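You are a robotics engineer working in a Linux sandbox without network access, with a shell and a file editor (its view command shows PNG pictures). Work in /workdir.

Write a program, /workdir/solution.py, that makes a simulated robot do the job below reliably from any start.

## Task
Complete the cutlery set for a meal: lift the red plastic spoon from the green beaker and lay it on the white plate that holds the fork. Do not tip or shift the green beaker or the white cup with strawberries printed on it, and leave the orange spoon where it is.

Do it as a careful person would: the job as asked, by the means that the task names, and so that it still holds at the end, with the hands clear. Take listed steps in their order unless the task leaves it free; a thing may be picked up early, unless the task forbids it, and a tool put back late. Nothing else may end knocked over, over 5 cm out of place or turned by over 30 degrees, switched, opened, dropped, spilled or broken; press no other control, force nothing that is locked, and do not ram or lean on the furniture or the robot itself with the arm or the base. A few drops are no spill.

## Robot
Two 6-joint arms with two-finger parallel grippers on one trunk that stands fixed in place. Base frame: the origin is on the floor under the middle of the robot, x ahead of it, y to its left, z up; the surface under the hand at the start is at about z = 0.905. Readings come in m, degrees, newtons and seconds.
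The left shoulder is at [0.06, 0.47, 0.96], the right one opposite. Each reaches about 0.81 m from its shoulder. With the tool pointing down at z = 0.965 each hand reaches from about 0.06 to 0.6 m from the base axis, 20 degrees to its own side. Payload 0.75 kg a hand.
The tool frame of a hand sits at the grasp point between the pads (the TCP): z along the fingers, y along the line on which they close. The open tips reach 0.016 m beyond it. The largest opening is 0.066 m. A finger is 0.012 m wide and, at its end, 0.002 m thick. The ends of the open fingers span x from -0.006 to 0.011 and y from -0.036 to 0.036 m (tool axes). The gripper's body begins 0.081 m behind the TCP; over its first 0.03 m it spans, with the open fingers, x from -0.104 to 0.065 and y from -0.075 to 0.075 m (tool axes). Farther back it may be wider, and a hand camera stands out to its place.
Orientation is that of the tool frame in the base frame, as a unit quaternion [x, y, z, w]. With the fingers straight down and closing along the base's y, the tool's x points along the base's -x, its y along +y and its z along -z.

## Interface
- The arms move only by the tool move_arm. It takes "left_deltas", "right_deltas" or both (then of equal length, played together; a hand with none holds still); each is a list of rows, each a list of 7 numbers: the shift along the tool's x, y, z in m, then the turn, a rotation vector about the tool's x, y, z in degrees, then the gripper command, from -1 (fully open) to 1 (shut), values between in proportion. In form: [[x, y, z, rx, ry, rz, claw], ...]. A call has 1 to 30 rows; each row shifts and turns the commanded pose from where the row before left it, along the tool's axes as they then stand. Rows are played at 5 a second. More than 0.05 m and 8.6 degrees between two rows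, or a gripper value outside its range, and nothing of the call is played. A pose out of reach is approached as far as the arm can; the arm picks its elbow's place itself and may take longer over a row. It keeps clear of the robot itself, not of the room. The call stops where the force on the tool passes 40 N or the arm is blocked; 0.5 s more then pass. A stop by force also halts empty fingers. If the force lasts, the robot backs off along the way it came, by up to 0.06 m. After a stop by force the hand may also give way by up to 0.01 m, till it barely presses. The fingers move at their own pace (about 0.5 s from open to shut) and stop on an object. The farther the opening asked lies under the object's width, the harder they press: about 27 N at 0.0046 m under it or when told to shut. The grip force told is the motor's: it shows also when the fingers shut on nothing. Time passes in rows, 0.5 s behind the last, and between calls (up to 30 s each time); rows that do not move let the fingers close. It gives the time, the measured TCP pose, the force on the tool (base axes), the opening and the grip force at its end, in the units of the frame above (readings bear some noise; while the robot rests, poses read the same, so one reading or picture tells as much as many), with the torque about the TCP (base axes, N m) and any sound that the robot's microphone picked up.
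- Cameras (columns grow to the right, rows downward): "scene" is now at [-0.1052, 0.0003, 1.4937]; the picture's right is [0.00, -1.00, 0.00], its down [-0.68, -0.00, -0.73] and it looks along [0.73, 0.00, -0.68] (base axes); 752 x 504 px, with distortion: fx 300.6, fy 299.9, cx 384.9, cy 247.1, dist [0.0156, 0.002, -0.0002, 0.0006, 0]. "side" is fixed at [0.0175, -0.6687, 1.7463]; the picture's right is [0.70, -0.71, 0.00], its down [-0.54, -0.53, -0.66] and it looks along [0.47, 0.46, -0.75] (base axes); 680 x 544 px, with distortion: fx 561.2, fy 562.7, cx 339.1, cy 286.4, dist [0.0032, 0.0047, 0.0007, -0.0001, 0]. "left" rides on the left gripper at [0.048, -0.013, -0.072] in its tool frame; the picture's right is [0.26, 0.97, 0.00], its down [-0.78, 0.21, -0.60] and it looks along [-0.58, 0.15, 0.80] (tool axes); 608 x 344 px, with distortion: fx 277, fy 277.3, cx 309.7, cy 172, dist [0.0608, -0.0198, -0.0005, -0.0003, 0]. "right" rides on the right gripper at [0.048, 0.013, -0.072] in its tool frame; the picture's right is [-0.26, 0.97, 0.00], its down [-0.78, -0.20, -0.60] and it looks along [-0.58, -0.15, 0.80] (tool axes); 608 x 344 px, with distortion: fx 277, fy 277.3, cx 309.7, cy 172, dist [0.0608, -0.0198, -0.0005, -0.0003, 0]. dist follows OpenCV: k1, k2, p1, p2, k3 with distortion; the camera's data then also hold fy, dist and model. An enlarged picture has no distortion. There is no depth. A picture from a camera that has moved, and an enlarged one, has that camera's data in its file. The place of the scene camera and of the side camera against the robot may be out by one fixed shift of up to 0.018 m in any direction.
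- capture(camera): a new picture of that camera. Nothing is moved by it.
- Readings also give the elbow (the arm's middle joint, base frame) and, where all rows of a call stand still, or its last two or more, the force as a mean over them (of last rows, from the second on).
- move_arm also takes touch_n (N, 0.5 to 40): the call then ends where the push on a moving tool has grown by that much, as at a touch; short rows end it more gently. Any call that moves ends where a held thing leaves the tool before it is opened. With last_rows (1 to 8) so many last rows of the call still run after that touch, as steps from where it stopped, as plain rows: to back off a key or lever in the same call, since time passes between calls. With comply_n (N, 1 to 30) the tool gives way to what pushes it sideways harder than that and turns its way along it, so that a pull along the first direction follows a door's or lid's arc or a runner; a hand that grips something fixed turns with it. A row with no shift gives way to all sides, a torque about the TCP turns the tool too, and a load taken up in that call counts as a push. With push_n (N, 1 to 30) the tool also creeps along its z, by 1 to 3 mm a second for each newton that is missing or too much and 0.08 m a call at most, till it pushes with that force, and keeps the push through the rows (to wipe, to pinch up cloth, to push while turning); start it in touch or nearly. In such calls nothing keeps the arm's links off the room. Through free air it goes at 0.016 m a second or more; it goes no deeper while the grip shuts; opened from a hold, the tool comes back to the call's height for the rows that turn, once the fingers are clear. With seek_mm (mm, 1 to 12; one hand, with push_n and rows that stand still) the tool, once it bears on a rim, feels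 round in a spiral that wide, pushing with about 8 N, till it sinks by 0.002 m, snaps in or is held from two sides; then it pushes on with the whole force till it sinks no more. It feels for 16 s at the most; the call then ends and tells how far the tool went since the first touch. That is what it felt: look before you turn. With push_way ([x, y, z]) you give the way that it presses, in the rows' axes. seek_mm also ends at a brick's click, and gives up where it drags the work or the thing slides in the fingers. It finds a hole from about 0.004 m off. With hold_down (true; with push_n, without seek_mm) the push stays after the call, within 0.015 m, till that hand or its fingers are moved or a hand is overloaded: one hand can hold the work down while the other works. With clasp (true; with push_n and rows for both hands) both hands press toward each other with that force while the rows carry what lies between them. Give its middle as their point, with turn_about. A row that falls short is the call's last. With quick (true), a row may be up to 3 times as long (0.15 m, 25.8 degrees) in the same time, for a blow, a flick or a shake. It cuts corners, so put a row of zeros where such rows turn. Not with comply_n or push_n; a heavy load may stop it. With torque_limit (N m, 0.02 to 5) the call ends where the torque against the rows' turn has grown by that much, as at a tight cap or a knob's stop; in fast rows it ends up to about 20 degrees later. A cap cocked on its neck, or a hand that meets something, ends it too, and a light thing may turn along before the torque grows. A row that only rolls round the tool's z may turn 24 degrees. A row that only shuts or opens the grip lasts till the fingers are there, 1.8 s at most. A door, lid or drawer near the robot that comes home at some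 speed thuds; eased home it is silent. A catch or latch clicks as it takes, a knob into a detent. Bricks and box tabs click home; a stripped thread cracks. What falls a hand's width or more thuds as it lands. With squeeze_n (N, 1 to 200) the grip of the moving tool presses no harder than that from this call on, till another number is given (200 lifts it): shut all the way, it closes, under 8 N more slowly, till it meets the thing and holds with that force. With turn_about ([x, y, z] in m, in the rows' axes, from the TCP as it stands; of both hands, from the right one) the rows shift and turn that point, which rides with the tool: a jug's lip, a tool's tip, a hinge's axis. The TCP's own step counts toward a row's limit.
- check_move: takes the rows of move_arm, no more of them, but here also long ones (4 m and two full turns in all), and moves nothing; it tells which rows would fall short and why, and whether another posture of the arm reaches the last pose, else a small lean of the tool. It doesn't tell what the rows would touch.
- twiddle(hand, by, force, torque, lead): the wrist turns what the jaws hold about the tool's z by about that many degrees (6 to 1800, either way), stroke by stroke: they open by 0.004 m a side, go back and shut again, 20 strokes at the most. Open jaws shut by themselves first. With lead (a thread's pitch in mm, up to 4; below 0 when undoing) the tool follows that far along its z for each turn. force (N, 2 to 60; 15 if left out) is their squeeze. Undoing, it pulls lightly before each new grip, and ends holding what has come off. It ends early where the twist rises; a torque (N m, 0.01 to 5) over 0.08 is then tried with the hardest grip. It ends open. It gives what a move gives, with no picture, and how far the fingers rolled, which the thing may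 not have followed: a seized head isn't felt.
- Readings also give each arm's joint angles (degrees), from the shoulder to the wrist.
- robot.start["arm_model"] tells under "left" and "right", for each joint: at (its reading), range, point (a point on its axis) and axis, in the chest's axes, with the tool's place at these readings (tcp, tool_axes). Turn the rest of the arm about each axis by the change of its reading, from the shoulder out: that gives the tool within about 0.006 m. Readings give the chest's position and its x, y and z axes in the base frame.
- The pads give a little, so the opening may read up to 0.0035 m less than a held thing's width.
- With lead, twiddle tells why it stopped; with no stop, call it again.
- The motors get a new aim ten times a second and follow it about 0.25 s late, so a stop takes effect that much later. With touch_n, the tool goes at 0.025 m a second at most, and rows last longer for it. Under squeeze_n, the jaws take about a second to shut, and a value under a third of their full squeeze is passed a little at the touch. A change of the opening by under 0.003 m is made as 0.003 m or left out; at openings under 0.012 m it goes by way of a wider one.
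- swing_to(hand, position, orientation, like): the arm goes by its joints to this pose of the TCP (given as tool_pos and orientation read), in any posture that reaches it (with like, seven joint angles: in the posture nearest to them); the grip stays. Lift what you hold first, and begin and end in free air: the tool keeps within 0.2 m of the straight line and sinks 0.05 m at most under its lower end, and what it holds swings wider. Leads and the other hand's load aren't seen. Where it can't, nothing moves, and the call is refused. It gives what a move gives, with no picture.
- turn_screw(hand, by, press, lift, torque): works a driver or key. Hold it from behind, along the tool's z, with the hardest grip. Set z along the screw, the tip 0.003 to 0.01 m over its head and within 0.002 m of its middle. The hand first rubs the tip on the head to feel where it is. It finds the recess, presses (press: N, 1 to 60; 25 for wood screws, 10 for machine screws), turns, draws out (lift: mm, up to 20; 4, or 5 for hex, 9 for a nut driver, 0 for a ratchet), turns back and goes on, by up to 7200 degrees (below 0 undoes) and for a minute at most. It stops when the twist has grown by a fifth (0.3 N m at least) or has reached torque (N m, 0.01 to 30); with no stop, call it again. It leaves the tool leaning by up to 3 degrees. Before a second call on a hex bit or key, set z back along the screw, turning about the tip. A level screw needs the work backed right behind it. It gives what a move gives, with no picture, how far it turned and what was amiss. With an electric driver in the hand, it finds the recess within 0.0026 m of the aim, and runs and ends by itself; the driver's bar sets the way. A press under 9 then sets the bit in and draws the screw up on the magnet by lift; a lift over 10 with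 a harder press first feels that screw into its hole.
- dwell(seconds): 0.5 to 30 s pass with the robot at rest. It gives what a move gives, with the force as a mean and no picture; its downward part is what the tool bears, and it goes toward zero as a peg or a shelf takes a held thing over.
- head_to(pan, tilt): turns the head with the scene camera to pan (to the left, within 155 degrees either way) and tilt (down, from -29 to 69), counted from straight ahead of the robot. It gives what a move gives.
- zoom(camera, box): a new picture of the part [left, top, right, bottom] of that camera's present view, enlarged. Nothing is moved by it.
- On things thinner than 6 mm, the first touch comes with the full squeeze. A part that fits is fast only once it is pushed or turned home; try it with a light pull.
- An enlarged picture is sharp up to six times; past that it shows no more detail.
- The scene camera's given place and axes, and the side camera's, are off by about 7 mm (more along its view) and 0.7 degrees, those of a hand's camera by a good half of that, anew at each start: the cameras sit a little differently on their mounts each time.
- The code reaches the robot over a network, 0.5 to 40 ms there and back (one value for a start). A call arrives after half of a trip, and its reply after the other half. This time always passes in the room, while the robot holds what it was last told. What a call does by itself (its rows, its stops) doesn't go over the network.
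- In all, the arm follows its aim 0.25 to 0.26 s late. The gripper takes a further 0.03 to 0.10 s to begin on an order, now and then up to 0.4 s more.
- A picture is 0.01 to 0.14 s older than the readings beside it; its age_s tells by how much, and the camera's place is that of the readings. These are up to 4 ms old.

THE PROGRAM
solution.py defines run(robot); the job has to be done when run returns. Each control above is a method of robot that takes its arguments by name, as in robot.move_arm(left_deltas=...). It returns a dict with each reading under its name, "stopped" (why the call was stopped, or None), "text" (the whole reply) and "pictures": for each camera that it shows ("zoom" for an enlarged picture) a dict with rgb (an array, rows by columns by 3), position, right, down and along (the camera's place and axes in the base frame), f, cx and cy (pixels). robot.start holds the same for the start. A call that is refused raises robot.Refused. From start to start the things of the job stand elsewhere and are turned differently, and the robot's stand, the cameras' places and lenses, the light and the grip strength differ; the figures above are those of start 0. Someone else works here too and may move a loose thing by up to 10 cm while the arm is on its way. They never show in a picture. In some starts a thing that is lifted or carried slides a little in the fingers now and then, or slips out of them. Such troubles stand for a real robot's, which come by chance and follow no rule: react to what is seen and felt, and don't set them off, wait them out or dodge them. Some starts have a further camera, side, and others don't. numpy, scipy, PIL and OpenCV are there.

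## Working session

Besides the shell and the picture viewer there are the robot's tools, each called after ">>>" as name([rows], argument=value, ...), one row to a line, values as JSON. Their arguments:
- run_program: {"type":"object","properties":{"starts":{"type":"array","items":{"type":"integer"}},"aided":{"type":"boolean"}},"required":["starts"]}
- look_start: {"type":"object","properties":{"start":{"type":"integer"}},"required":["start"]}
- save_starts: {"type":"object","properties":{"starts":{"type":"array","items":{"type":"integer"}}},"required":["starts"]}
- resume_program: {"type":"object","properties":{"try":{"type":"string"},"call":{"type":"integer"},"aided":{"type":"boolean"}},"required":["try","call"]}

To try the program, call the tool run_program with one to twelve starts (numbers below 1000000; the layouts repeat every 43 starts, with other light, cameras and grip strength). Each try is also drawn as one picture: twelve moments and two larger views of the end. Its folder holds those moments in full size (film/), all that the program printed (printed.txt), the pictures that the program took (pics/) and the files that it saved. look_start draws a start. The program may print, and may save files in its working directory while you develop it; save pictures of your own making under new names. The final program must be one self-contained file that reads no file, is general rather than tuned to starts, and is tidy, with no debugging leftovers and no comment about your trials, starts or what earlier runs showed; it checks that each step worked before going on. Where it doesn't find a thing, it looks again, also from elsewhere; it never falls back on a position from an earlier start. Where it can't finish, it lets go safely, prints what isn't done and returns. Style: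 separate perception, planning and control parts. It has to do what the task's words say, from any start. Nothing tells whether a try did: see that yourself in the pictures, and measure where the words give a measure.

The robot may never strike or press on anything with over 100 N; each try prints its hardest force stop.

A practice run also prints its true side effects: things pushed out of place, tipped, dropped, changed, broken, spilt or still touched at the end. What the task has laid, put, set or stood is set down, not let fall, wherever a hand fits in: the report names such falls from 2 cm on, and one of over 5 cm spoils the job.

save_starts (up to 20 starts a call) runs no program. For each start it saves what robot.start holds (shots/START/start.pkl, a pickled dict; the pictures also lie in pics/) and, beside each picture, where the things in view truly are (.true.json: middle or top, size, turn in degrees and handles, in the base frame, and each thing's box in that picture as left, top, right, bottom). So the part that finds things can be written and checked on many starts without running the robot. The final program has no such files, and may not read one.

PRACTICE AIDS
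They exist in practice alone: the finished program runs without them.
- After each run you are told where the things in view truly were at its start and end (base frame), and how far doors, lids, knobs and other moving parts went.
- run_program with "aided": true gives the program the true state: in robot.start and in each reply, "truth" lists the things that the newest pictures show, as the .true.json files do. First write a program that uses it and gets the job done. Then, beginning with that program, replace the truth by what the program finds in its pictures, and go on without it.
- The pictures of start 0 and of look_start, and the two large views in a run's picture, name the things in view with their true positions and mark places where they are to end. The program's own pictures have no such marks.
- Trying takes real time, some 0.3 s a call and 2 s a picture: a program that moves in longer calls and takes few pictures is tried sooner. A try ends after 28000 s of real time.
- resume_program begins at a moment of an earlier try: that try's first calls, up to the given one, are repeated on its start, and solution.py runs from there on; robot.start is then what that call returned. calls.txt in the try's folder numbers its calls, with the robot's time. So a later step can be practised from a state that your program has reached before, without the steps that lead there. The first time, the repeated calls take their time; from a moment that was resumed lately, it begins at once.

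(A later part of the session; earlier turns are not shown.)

```bash
cd /workdir && sed -n 1,420p solution.py
```

```text
"""Lift the red spoon off the green beaker and lay it on the plate, beside the fork.

Perception fits outlines of the things to pictures; planning samples grasps, hand-overs
and places and checks them for reach and clearance; control drives the soft arms by joint
targets and corrects them by the hand cameras. Poses are 4x4 matrices, in m and radians.
"""
from dataclasses import dataclass, replace
from itertools import product

import cv2
import numpy as np
from scipy.ndimage import map_coordinates
from scipy.optimize import least_squares
from scipy.spatial.transform import Rotation

DEG = np.pi / 180
COUNTER_Z = 0.905
OTHER_SIDE = {'left': 'right', 'right': 'left'}


class Setback(Exception):
    """A step did not work out; the job has to be looked at anew."""


# ======================================================================================
# Geometry and the shapes of things
# ======================================================================================

def shift(x=0.0, y=0.0, z=0.0):
    """Translations; like all that follows, it takes arrays of values as well."""
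    p = np.stack(np.broadcast_arrays(x, y, z), -1)
    pose = np.tile(np.eye(4), p.shape[:-1] + (1, 1))
    pose[..., :3, 3] = p
    return pose


def turn(axis, angle):
    i, j = {'x': (1, 2), 'y': (2, 0), 'z': (0, 1)}[axis]
    pose = np.tile(np.eye(4), np.shape(angle) + (1, 1))
    pose[..., i, i] = pose[..., j, j] = np.cos(angle)
    pose[..., j, i] = np.sin(angle)
    pose[..., i, j] = -np.sin(angle)
    return pose


def motion(twist):
    """The pose for a shift and a rotation vector."""
    pose = shift(*twist[:3])
    pose[:3, :3] = Rotation.from_rotvec(twist[3:]).as_matrix()
    return pose


def twist_of(pose):
    return np.r_[pose[:3, 3], Rotation.from_matrix(pose[:3, :3]).as_rotvec()]


inverse = np.linalg.inv


def carry(pose, points):
    return np.asarray(points) @ np.swapaxes(pose[..., :3, :3], -1, -2) + pose[..., None, :3, 3]


def combos(*values):
    """All combinations of the values, as one flat array for each argument."""
    return [a.ravel() for a in np.meshgrid(*values, indexing='ij')]


def spread(xy, yaw, z=0.0, roll=0.0, pitch=0.0):
    """Standard deviations of a pose: shift along and turn about its x, y and z."""
    return np.maximum([xy, xy, z, roll * DEG, pitch * DEG, yaw * DEG], 1e-5)


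def ring(rx, z, ry=None, x=0.0, count=48):
    a = np.linspace(0, 2 * np.pi, count, endpoint=False)
    return np.c_[x + rx * np.cos(a), (ry or rx) * np.sin(a), np.full(count, z)]


@dataclass
class Thing:
    """Convex pieces of one colour, with a pose and how well that is known."""
    colour: str
    pieces: list
    pose: np.ndarray = None
    sigma: np.ndarray = None
    screens: tuple = ()  # pieces that go with it and may hide it, such as fingers that hold it

    def at(self, pose, sigma=None):
        return replace(self, pose=pose, sigma=spread(0, 0) if sigma is None else sigma)

    @property
    def place(self):
        return self.pose[:3, 3]

    @property
    def points(self):
        return carry(self.pose, np.vstack(self.pieces))


# The spoon's x runs from the bowl to the handle's end, its z out of the bowl's hollow.
SPOON_END, BOWL_X, BOWL_LENGTH, BOWL_WIDTH = 0.073, -0.052, 0.023, 0.015
HANDLE_X, HANDLE_WIDTH = (-0.031, 0.0673, 0.0712, SPOON_END), (0.0036, 0.0076, 0.0061, 0.0027)
HANDLE_Z = (-0.0013, 0.0002)
SPOON = Thing('red', [
    np.vstack([ring(k * BOWL_LENGTH, z, k * BOWL_WIDTH, BOWL_X, 32)
               for k, z in ((1, 0.0047), (0.75, 0.0), (0.3, -0.003))]),
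    np.array([(x, side * w, z) for x, w in zip(HANDLE_X, HANDLE_WIDTH)
              for side in (1, -1) for z in HANDLE_Z])])
HANDLE_END = Thing('red', [np.maximum(SPOON.pieces[1], (0.012, -1, -1))])  # what stands out of the beaker
BOWL_INSIDE = ring(0.014, 0.002, 0.007, BOWL_X, 8)
SPOON_AXIS = np.linspace((-SPOON_END, 0, 0), (SPOON_END, 0, 0), 15)
SPOON_UNDERSIDE = np.array([(BOWL_X, 0, -0.003)] + [(x, 0, HANDLE_Z[0]) for x in np.linspace(-0.03, SPOON_END, 21)])
SPOON_WEIGHT = (-0.015, 0, 0)  # its centre of mass
BEAKER_RADIUS, BEAKER_HEIGHT = 0.0346, 0.085
BEAKER = Thing('green', [np.vstack([ring(BEAKER_RADIUS, BEAKER_HEIGHT), ring(0.0266, 0.0)])])
CUP_RADIUS, CUP_HEIGHT = 0.049, 0.1
CUP = Thing('white', [np.vstack([ring(CUP_RADIUS, CUP_HEIGHT), ring(0.047, 0.012), ring(0.04, 0.0)])])
ORANGE_SPOON = np.array([[0.036, 0, 0.09], [0.058, 0, 0.141]])  # its free end, in the cup's frame
PLATE_RADIUS, PLATE_FLOOR, PLATE_HEIGHT = 0.125, 0.005, 0.019
PLATE = Thing('white', [np.vstack([ring(PLATE_RADIUS, PLATE_HEIGHT, count=96), ring(0.07, 0.0)])])

FULL_OPENING, FINGER_END = 0.066, 0.016


def finger(opening, side, depths):
    """Corners of a finger's cross-sections, in the tool frame."""
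    corners = []
    for z in depths:
        low, high, thick = (np.interp(z, (-0.081, -0.05, -0.02, FINGER_END), v) for v in (
            (-0.018, -0.028, -0.012, -0.002), (0.014, 0.022, 0.015, 0.009), (0.028, 0.028, 0.02, 0.001)))
        corners += product((low, (low + high) / 2, high),
                           (side * opening / 2, side * (opening / 2 + thick)), (z,))
    return np.array(corners)


def fingertips(opening):
    return np.vstack([finger(opening, side, [FINGER_END]) for side in (1, -1)])


def finger_pieces(opening):
    return [finger(opening, side, depths) for side in (1, -1)
            for depths in ((FINGER_END, -0.02), (-0.02, -0.06))]


def finger_edge(opening, side):
    """The line round a fingertip that the hand camera sees."""
    return (np.array([[0.015, 0.02, -0.02], [0.0089, 0.0002, FINGER_END], [-0.0014, 0.0001, FINGER_END],
                      [-0.0139, 0.0034, -0.02]]) + (0, opening / 2, 0)) * (1, side, 1)


def hand_boxes(side, opening):
    """Boxes (low corner, high corner) that enclose a gripper: its body, then its fingers."""
    camera_y = sorted((0, 0.028 if side == 'right' else -0.028))
    boxes = [((-0.03, -0.075, -0.111), (0.03, 0.075, -0.081)),
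             ((0.036, camera_y[0], -0.095), (0.065, camera_y[1], -0.064)),
             ((-0.11, -0.022, -0.135), (-0.06, 0.022, -0.09)),
             ((-0.06, -0.035, -0.16), (0.06, 0.035, -0.1)),
             ((-0.03, -0.03, -0.24), (0.03, 0.03, -0.16))]
    cuts = (-0.081, -0.05, -0.032, -0.018, -0.008, 0, 0.006, 0.012, FINGER_END)
    for (back, front), sign in product(zip(cuts, cuts[1:]), (1, -1)):
        section = finger(opening, sign, [(back + front) / 2])
        boxes.append(((*section.min(0)[:2], back), (*section.max(0)[:2], front)))
    return np.array(boxes)


BODY_BOXES = 5


def points_of(boxes, step=0.026):
    return np.vstack([np.stack(combos(*(np.linspace(a, b, int((b - a) / step) + 2)
                                        for a, b in zip(*box))), -1) for box in boxes])


# ======================================================================================
# Perception
# ======================================================================================

def ramp(value, low, high):
    return np.clip((value - low) / (high - low), 0, 1)


class View:
    """A picture with its camera, split into how much each pixel looks like each colour."""

    def __init__(self, picture):
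        self.origin = np.array(picture['position'], float)
        self.axes = np.array([picture['right'], picture['down'], picture['along']], float)
        self.focal = np.array([picture['f'], picture.get('fy', picture['f'])])
        self.centre = np.array([picture['cx'], picture['cy']]) - 0.5
        self.distortion = list(picture.get('dist', (0, 0)))[:2]
        self.size = np.array(picture['rgb'].shape[1::-1])
        rgb = cv2.GaussianBlur(np.asarray(picture['rgb'], np.float32), (0, 0), 0.8) + 1
        tints = (rgb / rgb.mean(2, keepdims=True))[::4, ::4].reshape(-1, 3)
        cast = np.median(np.vstack([tints[np.ptp(tints, axis=1) < 0.25], np.ones((1, 3), np.float32)]), 0)
        r, g, b = np.moveaxis(rgb / cast, 2, 0)
        grey = np.minimum(np.minimum(r, g), b)
        grey /= np.percentile(grey, 97)
        yellow = np.maximum(g - b, 0)
        self.likeness = {
            'red': ramp((r - g - 1.5 * yellow) / (r + 20), 0.07, 0.27),
            'green': ramp((g - np.maximum(r, b) - 0.7 * np.maximum(r - b, 0)) / (g + 20), 0.1, 0.3),
            'orange': ramp((r - g) / (r + 20), 0.2, 0.35) * ramp(yellow / (r + 20), 0.08, 0.18),
            'pale': ramp(grey, 0.35, 0.6),
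            'white': ramp(grey, 0.3, 1.0)}  # graded, so that china stands out from glare
        # Edges are placed on plain channel sums, in which blur does not move them.
        self.signal = {'red': r - g, 'green': g - (r + b) / 2, 'white': (r + g + b) / 3}

    def moved(self, pose):
        """Moves the camera rigidly, to set its place right."""
        self.origin, self.axes = carry(pose, [self.origin])[0], self.axes @ pose[:3, :3].T
        return self

    def project(self, points):
        p = (points - self.origin) @ self.axes.T
        xy = p[..., :2] / np.maximum(p[..., 2:], 0.02)
        r2 = np.minimum((xy ** 2).sum(-1, keepdims=True), 2.0)
        k1, k2 = self.distortion
        return self.centre + self.focal * xy * (1 + r2 * (k1 + r2 * k2))

    def cast_to(self, pixels, z):
        """Where the rays of these pixels meet the level z (distortion left aside)."""
        rays = np.c_[(pixels - self.centre) / self.focal, np.ones(len(pixels))] @ self.axes
        return self.origin + rays * (z - self.origin[2]) / np.minimum(rays[:, 2:], -1e-3)

    def shows(self, pixels, margin=0):
        return ((pixels >= margin) & (pixels <= self.size - 1 - margin)).all(-1)

    @staticmethod
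    def sample(image, pixels):
        return map_coordinates(image, [pixels[..., 1], pixels[..., 0]], order=1)

    def colour_at(self, colour, poses, points):
        return self.sample(self.likeness[colour], self.project(carry(poses, points)))

    def share(self, colour, poses, points):
        """For each pose, the share of its points that fall on the colour."""
        return self.colour_at(colour, poses, points).mean(-1)

    def seeds(self, colour, z, step):
        """Places in the work area at which the level z shows the colour."""
        v, u = np.nonzero(self.likeness[colour] > 0.6)
        places = np.unique(np.round(self.cast_to(np.c_[u, v], z)[:, :2] / step), axis=0) * step
        return places[((places > WORK_AREA[0]) & (places < WORK_AREA[1])).all(1)]

    def facing(self, places):
        """Poses on the counter whose x points at the camera."""
        to_camera = self.origin[:2] - places
        return shift(*places.T, COUNTER_Z) @ turn('z', np.arctan2(*to_camera.T[::-1]))


WORK_AREA = np.array([[0.28, -0.58], [0.88, 0.48]])  # the part of the counter that the hands can reach
INNER_AREA = np.array([[0.4, -0.46], [0.82, 0.42]])


# ---- Fitting outlines ---------------------------------------------------------------

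def hull_of(pixels):
    return cv2.convexHull(pixels.astype(np.float32), returnPoints=False)[:, 0]


def outward(edges):
    return np.c_[edges[:, 1], -edges[:, 0]] / np.maximum(np.hypot(*edges.T), 1e-9)[:, None]


def outside_by(polygon, pixels):
    normals = outward(np.roll(polygon, -1, 0) - polygon)
    return (pixels @ normals.T - (polygon * normals).sum(1)).max(-1)


def outlines(view, things, covers):
    """For each thing, points on its visible outline and their normals in the picture.

    Things come nearest first; covers are point sets that hide what lies behind them.
    """
    def polygon(points):
        pixels = view.project(points)
        order = hull_of(pixels)
        return points[order], pixels[order]

    hiding = [(polygon(points)[1], 4.0) for points in covers]
    result = []
    for thing in things:
        hiding += [(polygon(carry(thing.pose, piece))[1], 4.0) for piece in thing.screens]
        hulls = [polygon(carry(thing.pose, piece)) for piece in thing.pieces]
        points, normals = [], []
        for corners, pixels in hulls:
            edges = np.roll(pixels, -1, 0) - pixels
            run = np.r_[0, np.cumsum(np.hypot(*edges.T))]
            spacing = np.clip(run[-1] / 80, 2.0, 8.0)
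            along = np.interp(np.arange(0, run[-1], spacing), run, np.arange(len(run)))
            k = np.minimum(along.astype(int), len(edges) - 1)
            p = corners[k] + (along - k)[:, None] * (np.roll(corners, -1, 0) - corners)[k]
            seen = view.project(p)
            free = view.shows(seen, 4) & ((p - view.origin) @ view.axes[2] > 0.03)
            for other, margin in hiding + [(h[1], 1.0) for h in hulls if h[1] is not pixels]:
                free &= outside_by(other, seen) > margin
            points.append(p[free])
            normals.append(outward(edges)[k][free])
        hiding += [(h[1], 3.0) for h in hulls]
        result.append((np.vstack(points), np.vstack(normals)))
    return result


def best_slide(view, things, lines, reach):
    """The shift in the picture that lays the outlines best on borders of their colours."""
    steps = np.arange(-reach, reach + 1, 3.0)
    slides = np.stack(combos(steps, steps), -1)
    score = np.zeros(len(slides))
    for thing, (points, normals) in zip(things, lines):
        likeness = cv2.GaussianBlur(view.likeness[thing.colour], (0, 0), 2.0)
        pixels = view.project(points[::2]) + slides[:, None]
        inner, outer = pixels - 4 * normals[::2], pixels + 6 * normals[::2]
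        score += ((view.sample(likeness, inner) - view.sample(likeness, outer))
                  * view.shows(outer)).sum(1)
    return slides[np.argmax(score * (1 - 0.2 * (slides ** 2).sum(1) / reach ** 2))]


def find_edges(view, colour, pixels, normals, reach):
    """How far along each normal the colour ends, and whether it ends there at all."""
    steps = np.arange(-reach - 3, reach + 3.1, 0.5)
    line = pixels[:, None] + steps[:, None] * normals[:, None]
    signal, likeness = view.sample(view.signal[colour], line), view.sample(view.likeness[colour], line)
    drop = signal[:, 4:-8] - signal[:, 8:-4]
    border = (np.maximum(likeness[:, :-12], likeness[:, 3:-9]) - likeness[:, 12:]) * view.shows(line[:, 12:])
    steps = steps[6:-6]
    crest = (drop > 4) & (drop >= np.roll(drop, 1, 1)) & (drop >= np.roll(drop, -1, 1))
    score = crest * np.sqrt(np.abs(drop)) * ramp(border, 0.1, 0.4) / (1 + (steps / reach) ** 2)
    rows, peak = np.arange(len(pixels)), np.clip(score.argmax(1), 1, len(steps) - 2)
    before, top, after = (drop[rows, peak + k] for k in (-1, 0, 1))
    fine = np.clip((after - before) / np.maximum(2 * (2 * top - before - after), 1e-6), -1, 1)
    return steps[peak] + 0.5 * fine, score[rows, peak] > 1


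@dataclass
class Fit:
    things: list
    correction: np.ndarray  # takes the camera from where it is read to where it is
    quality: list           # for each thing, the share of its visible outline that was met
    seen: list              # for each thing, the number of outline points in view

    @property
    def match(self):
        return np.dot(self.quality, self.seen) / max(sum(self.seen), 20)


def fit_outlines(view, things, mount, mount_sigma, reach, covers=(), start=0.0):
    """Moves the things and the camera, each within its sigma, till the outlines match.

    The camera moves with the frame mount; reach is the largest miss expected, in pixels.
    """
    sigma = np.concatenate([mount_sigma] + [thing.sigma for thing in things])
    state = np.zeros((len(things) + 1, 6))
    state[0] = start

    def current():
        correction = mount @ motion(state[0]) @ inverse(mount)
        poses = [thing.pose @ motion(x) for thing, x in zip(things, state[1:])]
        return correction, poses, [t.at(inverse(correction) @ p) for t, p in zip(things, poses)]

    def lever(frame, points, pull):
        return np.c_[pull @ frame[:3, :3], np.cross(points - frame[:3, 3], pull) @ frame[:3, :3]]

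    slide = best_slide(view, things, outlines(view, things, covers), reach) if reach > 8 else 0.0
    for search in np.clip(reach * np.array([.4, .4, .25, .25, .15, .1, .06, 0, 0, 0]), 3, 24).round():
        correction, poses, apparent = current()
        rows, misses, quality, seen = [], [], [], []
        for k, (points, normals) in enumerate(outlines(view, apparent, covers)):
            pixels = view.project(points)
            miss, found = find_edges(view, things[k].colour, pixels + slide, normals, search)
            pull = np.stack([((view.project(points + 1e-4 * e) - pixels) * normals).sum(1) / 1e-4
                             for e in np.eye(3)], 1)
            row = np.zeros((len(points),) + state.shape)
            row[:, 0], row[:, k + 1] = -lever(mount, points, pull), lever(apparent[k].pose, points, pull)
            rows.append(row.reshape(len(points), state.size)[found])
            misses.append((miss + (slide * normals).sum(1))[found])
            quality.append((found & (np.abs(miss) < 2)).sum() / max(len(points), 1))
            seen.append(len(points))
        rows, misses, step = np.vstack(rows) * sigma, np.concatenate(misses), np.zeros(state.size)
        for scale in (None, search / 2, search / 3, search / 3):
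            weight = 1 / (1 + ((misses - rows @ step) / scale) ** 2) if scale else np.ones(len(misses))
            weighted = rows.T * weight / search ** 2
            step = np.linalg.solve(weighted @ rows + np.eye(state.size),
                                   weighted @ misses - state.ravel() / sigma)
        state += (step * sigma).reshape(state.shape)
        slide = 0.0
    correction, poses, _ = current()
    return Fit([t.at(p) for t, p in zip(things, poses)], correction, quality, seen)


def search_outlines(view, things, mount, mount_sigma, reach, covers):
    """Fits from several starts, each turned about the first thing, till one matches well."""
    centre = carry(inverse(mount), [things[0].place])[0]
    turns = np.random.default_rng(0).normal(size=(10, 3)) * mount_sigma[3:]
    best = None
    for rotation in np.vstack([np.zeros(3), turns]):
        fit = fit_outlines(view, things, mount, mount_sigma, reach, covers,
                           np.r_[np.cross(centre, rotation), rotation])
        best = fit if best is None or fit.match > best.match else best
        if best.match > 0.88:
            break
    return best


class CameraMount:
    """Learns how far a hand camera sits off its given place, from the fingertips it shows."""
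    ACROSS, ALONG = np.arange(-0.009, 0.0091, 0.0006), np.arange(-0.014, 0.0141, 0.002)

    def __init__(self):
        self.shifts = np.stack(combos(self.ACROSS, self.ACROSS, self.ALONG), -1)  # camera axes
        self.score = -0.003 * ((self.shifts / (0.003, 0.003, 0.005)) ** 2).sum(1)

    def learn(self, view, tool, opening):
        shade = np.log(view.signal['white'] + 25)
        points, normals = [], []
        for side in (1, -1):
            corners = carry(tool, finger_edge(opening, side))
            across = outward(np.diff(view.project(corners), axis=0))
            for k, share in enumerate((np.linspace(0.3, 0.93, 12), np.linspace(0.2, 0.8, 6),
                                       np.linspace(0.07, 0.7, 12))):
                points += list(corners[k] + share[:, None] * (corners[k + 1] - corners[k]))
```

```bash
cd /workdir && sed -n 420,830p solution.py
```

```text
                points += list(corners[k] + share[:, None] * (corners[k + 1] - corners[k]))
                normals += [1.5 * across[k]] * len(share)
        pixels = view.project(np.array(points) - (self.shifts @ view.axes)[:, None])
        step = np.abs(view.sample(shade, pixels + normals) - view.sample(shade, pixels - normals))
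        self.score += np.tanh(step / 0.6).mean(1)

    def set_right(self, view):
        weight = np.exp((self.score - self.score.max()) / (0.02 * self.score.max()))
        return view.moved(shift(*(weight @ self.shifts / weight.sum() @ view.axes)))


# ---- Finding the things on the counter ----------------------------------------------

def refine(view, *things, height_sigma=0.002):
    """Fits things to a survey picture, whose camera may sit a little high or low."""
    return fit_outlines(view, things, shift(*view.origin), spread(0, 0, z=height_sigma), 8)


def wall_points(radius, heights, angles):
    a, z = combos(np.array(angles) * DEG, heights)
    return np.c_[radius * np.cos(a), radius * np.sin(a), z]


def peaks(places, score, least, count):
    """Indices of the best places that score over the least and lie well apart."""
    for _ in range(count):
        if score.max(initial=least) <= least:
            return
        yield score.argmax()
        score = np.where(np.linalg.norm(places - places[score.argmax()], axis=1) < 0.04, -np.inf, score)


def find_beaker(view):
    places = view.seeds('green', COUNTER_Z + BEAKER_HEIGHT / 2, 0.004)
    if not len(places):
        return None
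    poses, heights = view.facing(places), np.linspace(0.008, 0.075, 6)
    inner = np.vstack([wall_points(0.024, heights, (-80, -40, 0, 40, 80)), ring(0.027, 0.083, count=12)])
    outer = np.vstack([wall_points(0.04, heights, (-90, 90)), wall_points(0.036, [0], (-30, 0, 30))])
    score = (view.share('green', poses, inner) + 0.8 * view.share('red', poses, inner)  # the spoon hides some
             - 0.7 * view.share('green', poses, outer))
    fits = [refine(view, BEAKER.at(shift(*places[k], COUNTER_Z), spread(0.01, 0)))
            for k in peaks(places, score, 0.55, 3)]
    fit = max(fits, key=lambda fit: fit.match, default=None)
    return fit.things[0] if fit and fit.match > 0.56 else None


def find_cup(view):
    """The white cup, by its two rows of prints; its x points where the orange spoon leans."""
    upper, lower = 0.068, 0.032
    berries = view.facing(view.seeds('red', COUNTER_Z + upper, 0.003))
    if not len(berries):
        return None
    poses = berries[:, None] @ turn('z', np.arange(-20, 21, 4) * DEG) @ shift(-CUP_RADIUS)
    poses, tall = poses.reshape(-1, 4, 4), np.array([-0.005, 0, 0.005])
    prints = np.vstack([wall_points(CUP_RADIUS, upper + tall, (-44, -40, -36, -4, 0, 4, 36, 40, 44)),
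                        wall_points(CUP_RADIUS, lower + tall, (-60, -24, -20, -16, 16, 20, 24, 60))])
    gaps = np.vstack([wall_points(CUP_RADIUS, [upper, 0.053, 0.088], (-20, 20)),
                      wall_points(CUP_RADIUS, [lower, 0.05, 0.014], (-40, 0, 40))])
    score = (view.share('red', poses, prints) - view.share('red', poses, gaps)
             + 0.7 * view.share('pale', poses, ring(CUP_RADIUS - 0.002, CUP_HEIGHT))
             - 0.3 * view.share('pale', poses, ring(CUP_RADIUS + 0.007, CUP_HEIGHT)))
    if score.max() < 0.85:
        return None
    cup = CUP.at(poses[score.argmax()])
    yaws = cup.pose @ turn('z', np.arange(0, 360, 4) * DEG)
    rod = np.linspace(*ORANGE_SPOON, 12)
    aside = 0.01 * view.axes[0]
    flanks = [view.share('orange', shift(*(side * aside)) @ yaws, rod) for side in (1, -1)]
    return cup.at(yaws[np.argmax(view.share('orange', yaws, rod) - 0.4 * sum(flanks))])


def find_plate(view):
    """The plate that holds the fork, as find_fork gives it.

    The plate's known size also sets the camera's height right for the other searches.
    """
    places = view.seeds('pale', COUNTER_Z + PLATE_HEIGHT, 0.008)
    if not len(places):
        return None
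    poses = shift(*places.T, COUNTER_Z)
    inner, outer = (view.colour_at('white', poses, ring(PLATE_RADIUS + side * 0.012, PLATE_HEIGHT))
                    for side in (-1, 1))
    score = ramp(inner - outer, 0.05, 0.35).mean(-1)
    fit = refine(view, PLATE.at(poses[score.argmax()], spread(0.01, 0)), height_sigma=0.012)
    if score.max() < 0.45 or fit.quality[0] < 0.4:
        return None
    view.moved(fit.correction)
    return find_fork(view, fit.things[0])


def find_fork(view, plate):
    """The plate turned so that its x runs along the fork on it, and the fork's y."""
    inside = np.zeros(view.size[::-1], np.uint8)
    border = view.project(carry(plate.pose, ring(PLATE_RADIUS - 0.008, PLATE_HEIGHT)))
    cv2.fillConvexPoly(inside, border.round().astype(np.int32), 1)
    gripper = cv2.morphologyEx(1 - view.likeness['pale'], cv2.MORPH_OPEN, np.ones((7, 7))) > 0.95
    inside[cv2.dilate(view.likeness['red'] + view.likeness['green'] + gripper, np.ones((11, 11))) > 0.3] = 0
    relief = cv2.morphologyEx(view.signal['white'], cv2.MORPH_GRADIENT, np.ones((5, 5)))
    relief = (ramp(relief, 10, 40) * inside).astype(np.float32)
    yaw, offset = combos(np.arange(-90, 90, 4) * DEG, np.arange(-0.1, 0.1, 0.004))
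    lines = turn('z', yaw) @ shift(y=offset, z=0.012)
    strip = np.stack(combos(np.linspace(-0.12, 0.12, 40), (-0.005, 0, 0.005), [0]), -1)
    score = view.sample(relief, view.project(carry(plate.pose @ lines, strip))).mean(1)
    if score.max() < 0.1:
        return None
    return plate.at(plate.pose @ turn('z', yaw[score.argmax()])), offset[score.argmax()]


# How far the spoon's height, roll and pitch (degrees) may differ from those expected on each support.
UNEVENNESS = {'rim': (0.0007, 0.7, 0.7), 'floor': (0.001, 2, 2), 'bottom': (0.002, 20, 3)}


def spoon_contrast(view, poses):
    x = np.linspace(-0.025, 0.068, 12)
    around = np.vstack([np.c_[x, side * np.full(12, 0.012), 0 * x] for side in (1, -1)]
                       + [ring(0.031, 0, 0.021, BOWL_X, 10)[1:], [[0.082, 0, 0]] * 3])
    inner = np.vstack([np.c_[x, 0 * x, 0 * x], BOWL_INSIDE])
    return view.share('red', poses, inner) - view.share('red', poses, around)


def come_to_rest(scene, pose):
    """The spoon at this place and heading, as it would lie on the counter or the plate."""
    level = shift(*pose[:2, 3]) @ turn('z', np.arctan2(pose[1, 0], pose[0, 0]))
    poses = level @ turn('y', np.arange(-20, 21) * DEG)
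    underside = carry(poses, SPOON_UNDERSIDE)
    poses = shift(z=(scene.floor(underside) - underside[..., 2]).max(1)) @ poses
    return poses[carry(poses, [SPOON_WEIGHT])[:, 0, 2].argmin()]


def find_spoon(view, scene):
    """Likely poses of the red spoon, each with a certainty and with what the spoon then rests on.

    That is the beaker's 'rim', its 'bottom', or the 'floor', which is the counter or the plate.
    """
    yaws = np.arange(0, 360, 5) * DEG

    def lying(z, step, keep, parts):
        places = view.seeds('red', z, step)
        reds = np.c_[places, np.full(len(places), z)]
        k, yaw, part = combos(np.flatnonzero(keep(reds)), yaws, parts)
        return shift(*reds[k].T) @ turn('z', yaw) @ shift(-part)

    def over_beaker(reds):
        return np.hypot(*(reds - scene.beaker.place)[:, :2].T) < BEAKER_RADIUS + 0.01

    def off_cup(reds):
        cup = view.project(scene.cup.points)
        return outside_by(cup[hull_of(cup)], view.project(reds)) > 0

    def along_ray(pose, z):
        ray = pose[:3, 3] - view.origin
        return shift(*(ray * (z - pose[2, 3]) / ray[2])) @ pose

    def ways_to_lie(pose):
        """On top of whatever is there, or flat on the counter and under the plate's rim."""
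        flat = along_ray(pose, COUNTER_Z + 0.003)
        for _ in range(3):
            pose = come_to_rest(scene, along_ray(pose, come_to_rest(scene, pose)[2, 3]))
        apart = np.linalg.norm(carry(flat, SPOON_AXIS) - scene.plate.place, axis=1).min()
        return [pose] + [flat] * bool(PLATE_RADIUS - 0.04 < apart < PLATE_RADIUS + 0.01)

    def likeliest(poses, count):
        return [poses[k] for k in peaks(poses[:, :2, 3], spoon_contrast(view, poses), 0.1, count)]

    def fitted(poses, support):
        beaker = [scene.beaker.at(scene.beaker.pose, spread(0.003, 0))] * (support != 'floor')
        for pose in poses:
            fit = refine(view, scene.spoon_at(pose, support, 0.006, 5), *beaker)
            quality = fit.quality[0] * ramp(fit.seen[0], 0, 35)
            if quality > 0.55 and np.linalg.norm(fit.things[0].place - pose[:3, 3]) < 0.018:
                yield quality, fit.things[0], support

    yaw, foot = combos(yaws, np.arange(-0.022, 0.009, 0.003))
    steep = np.arctan2(BEAKER_HEIGHT - 0.007, BEAKER_RADIUS - 0.008 - foot)
    standing = turn('z', yaw) @ shift(foot, 0, 0.007) @ turn('y', -steep) @ shift(SPOON_END)
    resting = likeliest(lying(COUNTER_Z + BEAKER_HEIGHT + 0.003, 0.004, over_beaker, [BOWL_X]), 1)
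    fallen = likeliest(lying(COUNTER_Z + 0.01, 0.006, off_cup, [BOWL_X, 0.06]), 4)
    # A spoon on the rim would fit the other readings as well, but only it shows its bowl there.
    on_rim = [(1.2 * quality, spoon, 'rim') for quality, spoon, _ in fitted(resting, 'rim')
              if view.share('red', spoon.pose, BOWL_INSIDE) > 0.7]
    rolled = [pose @ turn('x', roll * DEG) for pose in likeliest(scene.beaker.pose @ standing, 1)
              for roll in range(-60, 91, 30)]
    return (on_rim or list(fitted(rolled, 'bottom'))) + list(fitted(sum(map(ways_to_lie, fallen), []), 'floor'))


@dataclass
class Scene:
    plate: Thing = None
    fork_y: float = 0.0
    beaker: Thing = None
    cup: Thing = None
    spoon: Thing = None
    support: str = None
    certainty: float = 0.0  # of the spoon's place

    def missing(self):
        return [name for name in ('plate', 'beaker', 'cup', 'spoon') if getattr(self, name) is None]

    def complete_from(self, view):
        """Looks in this view for whatever has not been found yet, and for a surer sight of the spoon."""
        found = find_plate(view)
        if found and self.plate:
            view.moved(shift(*(self.plate.place - found[0].place)))  # to agree with the earlier views
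        elif found:
            self.plate, self.fork_y = found
        self.beaker = self.beaker or find_beaker(view)
        self.cup = self.cup or find_cup(view)
        if self.plate and self.beaker and self.cup:
            for certainty, spoon, support in find_spoon(view, self):
                if certainty > self.certainty:
                    self.certainty, self.spoon, self.support = certainty, spoon, support

    def differs_from(self, earlier):
        """Whether the beaker or the cup is seen to stand elsewhere against the plate than it did."""
        pairs = [(self.beaker, earlier.beaker), (self.cup, earlier.cup)] if self.plate else []
        return any(np.linalg.norm(now.place - self.plate.place - then.place + earlier.plate.place) > 0.03
                   for now, then in pairs if now)

    @property
    def by_beaker(self):
        return self.support in ('rim', 'bottom')

    @property
    def spoon_is_on_plate(self):
        reach = np.linalg.norm((self.spoon.points - self.plate.place)[:, :2], axis=1).max()
        return self.support == 'floor' and reach < PLATE_RADIUS - 0.005

    def spoon_at(self, pose, support, place_doubt, heading_doubt):
        """The spoon at this pose, as far as the other things leave it to be seen."""
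        shape = HANDLE_END if support == 'bottom' else SPOON
        hiders = (self.plate, self.beaker, self.cup) if pose[2, 3] < COUNTER_Z + PLATE_FLOOR else ()
        return replace(shape.at(pose, spread(place_doubt, heading_doubt, *UNEVENNESS[support])),
                       screens=[carry(inverse(pose), thing.points) for thing in hiders])

    def move(self, pose):
        for thing in (self.plate, self.beaker, self.cup, self.spoon):
            thing.pose = pose @ thing.pose

    def floor(self, points):
        """Height of the counter, or of the plate on it, under the points."""
        r = np.hypot(*np.moveaxis(points[..., :2] - self.plate.place[:2], -1, 0))
        return COUNTER_Z + np.interp(r, (0.075, PLATE_RADIUS - 0.01, PLATE_RADIUS, PLATE_RADIUS + 0.002),
                                     (PLATE_FLOOR, PLATE_HEIGHT, PLATE_HEIGHT, 0))

    @property
    def fork(self):
        return carry(self.plate.pose, [[x, self.fork_y, 0.012] for x in (-PLATE_RADIUS, PLATE_RADIUS)])


# ======================================================================================
# Planning
# ======================================================================================

class Kinematics:
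    """One arm: heading, shoulder, elbow, forearm roll, wrist pitch and tool roll."""
    UPPER_ARM, FOREARM, FOREARM_RADIUS, HAND = (0.0595, 0.3), 0.3, 0.035, 0.1998
    RANGES = np.array([[-173, -100, 6, -173, -100, -173], [173, 69, 170, 173, 120, 173]]) * DEG
    SHOULDER_STEP = np.array([0, 1, 0, 0, 0, 0])

    def __init__(self, side):
        self.side, self.sign = side, 1 if side == 'right' else -1
        self.shoulder = np.array([0.06, -0.47 * self.sign, 0.9602])
        self.mirror = np.array([self.sign, 1, 1, self.sign, 1, self.sign])
        self.correction = np.eye(4)  # from the tool pose that is read to where the tool is seen to be

    def wrist(self, q):
        q = np.moveaxis(q, -1, 0)
        return (shift(*self.shoulder) @ turn('z', q[0]) @ turn('y', q[1])
                @ shift(self.UPPER_ARM[0], 0, self.UPPER_ARM[1]) @ turn('y', q[2]) @ shift(z=self.FOREARM))

    def tool(self, q):
        return (self.correction @ self.wrist(q) @ turn('z', q[..., 3]) @ turn('y', q[..., 4])
                @ turn('z', q[..., 5]) @ shift(z=self.HAND))

    def forearm(self, q):
        """Points along the forearm's axis. It shifts with the hand, but does not turn with it."""
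        tool = self.tool(q)
        offset = (tool - inverse(self.correction) @ tool)[..., None, :3, 3]
        return carry(self.wrist(q), np.linspace((0, 0, -self.FOREARM), (0, 0, 0), 13)) + offset

    def solve(self, tool):
        """Joint angles for tool poses; NaN where they are out of reach."""
        tool = inverse(self.correction) @ tool
        upper, offset = np.hypot(*self.UPPER_ARM), np.arctan2(*self.UPPER_ARM)
        x, y, z = np.moveaxis(tool[..., :3, 3] - self.HAND * tool[..., :3, 2] - self.shoulder, -1, 0)
        span, heading, lean = np.sqrt(x * x + y * y + z * z), np.arctan2(y, x), np.arctan2(np.hypot(x, y), z)
        with np.errstate(invalid='ignore'):
            shoulder = lean - offset - np.arccos((upper ** 2 + span ** 2 - self.FOREARM ** 2) / (2 * upper * span))
            forearm = lean + np.arccos((self.FOREARM ** 2 + span ** 2 - upper ** 2) / (2 * self.FOREARM * span))
        m = turn('y', -forearm) @ turn('z', -heading) @ tool
        return np.stack([heading, shoulder, forearm - shoulder, np.arctan2(m[..., 1, 2], m[..., 0, 2]),
                         np.arccos(np.clip(m[..., 2, 2], -1, 1)), np.arctan2(m[..., 2, 1], -m[..., 2, 0])], -1)

    def nearest(self, tool, q):
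        """The posture that a short move from q can reach and that comes closest to the pose."""
        def misses(angles):
            miss = twist_of(inverse(tool) @ self.tool(angles))
            return np.r_[miss[:3], 0.04 * miss[3:], 0.004 * (angles - q)]

        return least_squares(misses, np.clip(q, *self.RANGES), bounds=self.RANGES, gtol=1e-12).x

    def raised(self, q, height):
        """The posture with the tool that much higher, by the shoulder alone."""
        radius = np.hypot(*(self.tool(q)[:2, 3] - self.shoulder[:2]))
        return q - self.SHOULDER_STEP * height / radius

    @staticmethod
    def strain(q):
        """A cost that grows near full stretch and the wrist's limits; infinite beyond them."""
        _, shoulder, elbow, twist, pitch, roll = np.moveaxis(q / DEG, -1, 0)
        pitch_limit = np.interp(np.abs(roll), (105, 125), (116, 96))
        allowed = ((shoulder < 67) & (elbow > 22) & (elbow < 150) & (np.abs(twist) < 155)
                   & (pitch > 8) & (pitch < pitch_limit) & (np.abs(roll) < 170))
        cost = ((excess(55 - elbow) / 16) ** 2 + (excess(25 - pitch) / 12) ** 2
                + (excess(pitch + 12 - pitch_limit) / 10) ** 2 + (excess(np.abs(roll) - 155) / 12) ** 2
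                + (excess(np.abs(twist) - 125) / 20) ** 2 + (roll / 300) ** 2)
        return np.where(allowed, cost, np.inf)


def excess(value):
    return np.maximum(value, 0)


# ---- Clearance ----------------------------------------------------------------------

def corner_distance(a, b):
    return np.hypot(excess(a), excess(b)) + np.minimum(np.maximum(a, b), 0)


def rod_distance(points, ends):
    axis = ends[1] - ends[0]
    along = np.clip((points - ends[0]) @ axis / (axis @ axis), 0, 1)
    return np.linalg.norm(points - ends[0] - along[..., None] * axis, axis=-1)


def box_distance(points, boxes):
    """For each set of points, the least distance to any of the boxes."""
    return np.min([np.linalg.norm(excess(np.maximum(low - points, points - high)), axis=-1).min(-1)
                   for low, high in boxes], 0)


def vessel_gap(scene, points):
    """Room between each set of points and the beaker, the cup and the orange spoon."""
    def radius(thing):
        return np.hypot(points[..., 0] - thing.place[0], points[..., 1] - thing.place[1])

    height, r = points[..., 2] - COUNTER_Z, radius(scene.beaker)
    mouth = np.minimum(np.hypot(excess(BEAKER_RADIUS - 0.003 - r), excess(height - BEAKER_HEIGHT)),
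                       height - BEAKER_HEIGHT + 0.02)
    beaker = np.where(r < BEAKER_RADIUS, mouth, corner_distance(r - BEAKER_RADIUS, height - BEAKER_HEIGHT))
    cup = corner_distance(radius(scene.cup) - CUP_RADIUS, height - CUP_HEIGHT) - 0.01
    orange = rod_distance(points, carry(scene.cup.pose, ORANGE_SPOON)) - 0.018
    return np.minimum(beaker, np.minimum(cup, orange)).min(-1)


def hand_gap(scene, side, tools, opening):
    """Room round a gripper. Only its fingertips may come down to the counter or the plate."""
    local = points_of(hand_boxes(side, opening))
    points = carry(tools, local)
    above = points[..., 2] - scene.floor(points) - np.interp(local[:, 2], (-0.06, 0), (0.018, -0.025))
    fork = rod_distance(points, scene.fork) - 0.012
    rim = carry(inverse(tools) @ scene.beaker.pose, ring(BEAKER_RADIUS, BEAKER_HEIGHT))
    return np.min([vessel_gap(scene, points), above.min(-1), fork.min(-1),
                   box_distance(rim, hand_boxes(side, opening))], 0)


def arm_gap(scene, kin, tools, opening):
    """Room round the gripper and the forearm at each of the tool poses."""
    forearm = vessel_gap(scene, kin.forearm(kin.solve(tools))) - kin.FOREARM_RADIUS
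    return np.fmin(hand_gap(scene, kin.side, tools, opening), forearm)


def crowding(gap, least, ample):
    """A cost for little room; infinite under the least."""
    return np.where(gap < least, np.inf, 1.5 * (excess(ample - gap) / (ample - least)) ** 2)


def bulk_of(kin, q, load=None, opening=FULL_OPENING):
    """A gripper with its load (points in the tool frame) and its forearm: points and thickness."""
    local = points_of(hand_boxes(kin.side, opening))
    local = local if load is None else np.vstack([local, load])
    return (carry(kin.tool(q), local), 0.0), (kin.forearm(q), kin.FOREARM_RADIUS)


def gap_to_hand(kin, q, opening, bulk):
    boxes = hand_boxes(kin.side, opening)
    return np.min([box_distance(carry(inverse(kin.tool(q)), points), boxes) - thickness
                   for points, thickness in bulk], 0)


def free_gap(scene, kin, q, load=None):
    """Room between an arm in free air and the things on the counter."""
    gaps = []
    for points, thickness in bulk_of(kin, q, load):
        gaps.append(points[..., 2].min(-1) - COUNTER_Z - PLATE_HEIGHT - thickness)
        if scene is not None:
            gaps.append(vessel_gap(scene, points) - thickness)
            if scene.by_beaker:
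                spoon = carry(scene.spoon.pose, SPOON_AXIS[[0, -1]])
                gaps.append(rod_distance(points, spoon).min(-1) - thickness)
    return np.min(gaps, 0)


ROUTE_RANGES = np.array([[-100, -42, 22, -160, 8, -170], [100, 67, 150, 160, 112, 170]]) * DEG


def plan_route(kin, start, goal, gap_of):
    """Waypoints to the goal: up by the shoulder as far as needed, across, and down.

    Failing that, the wrist turns before or after the arm, or the way has a detour at one end.
```

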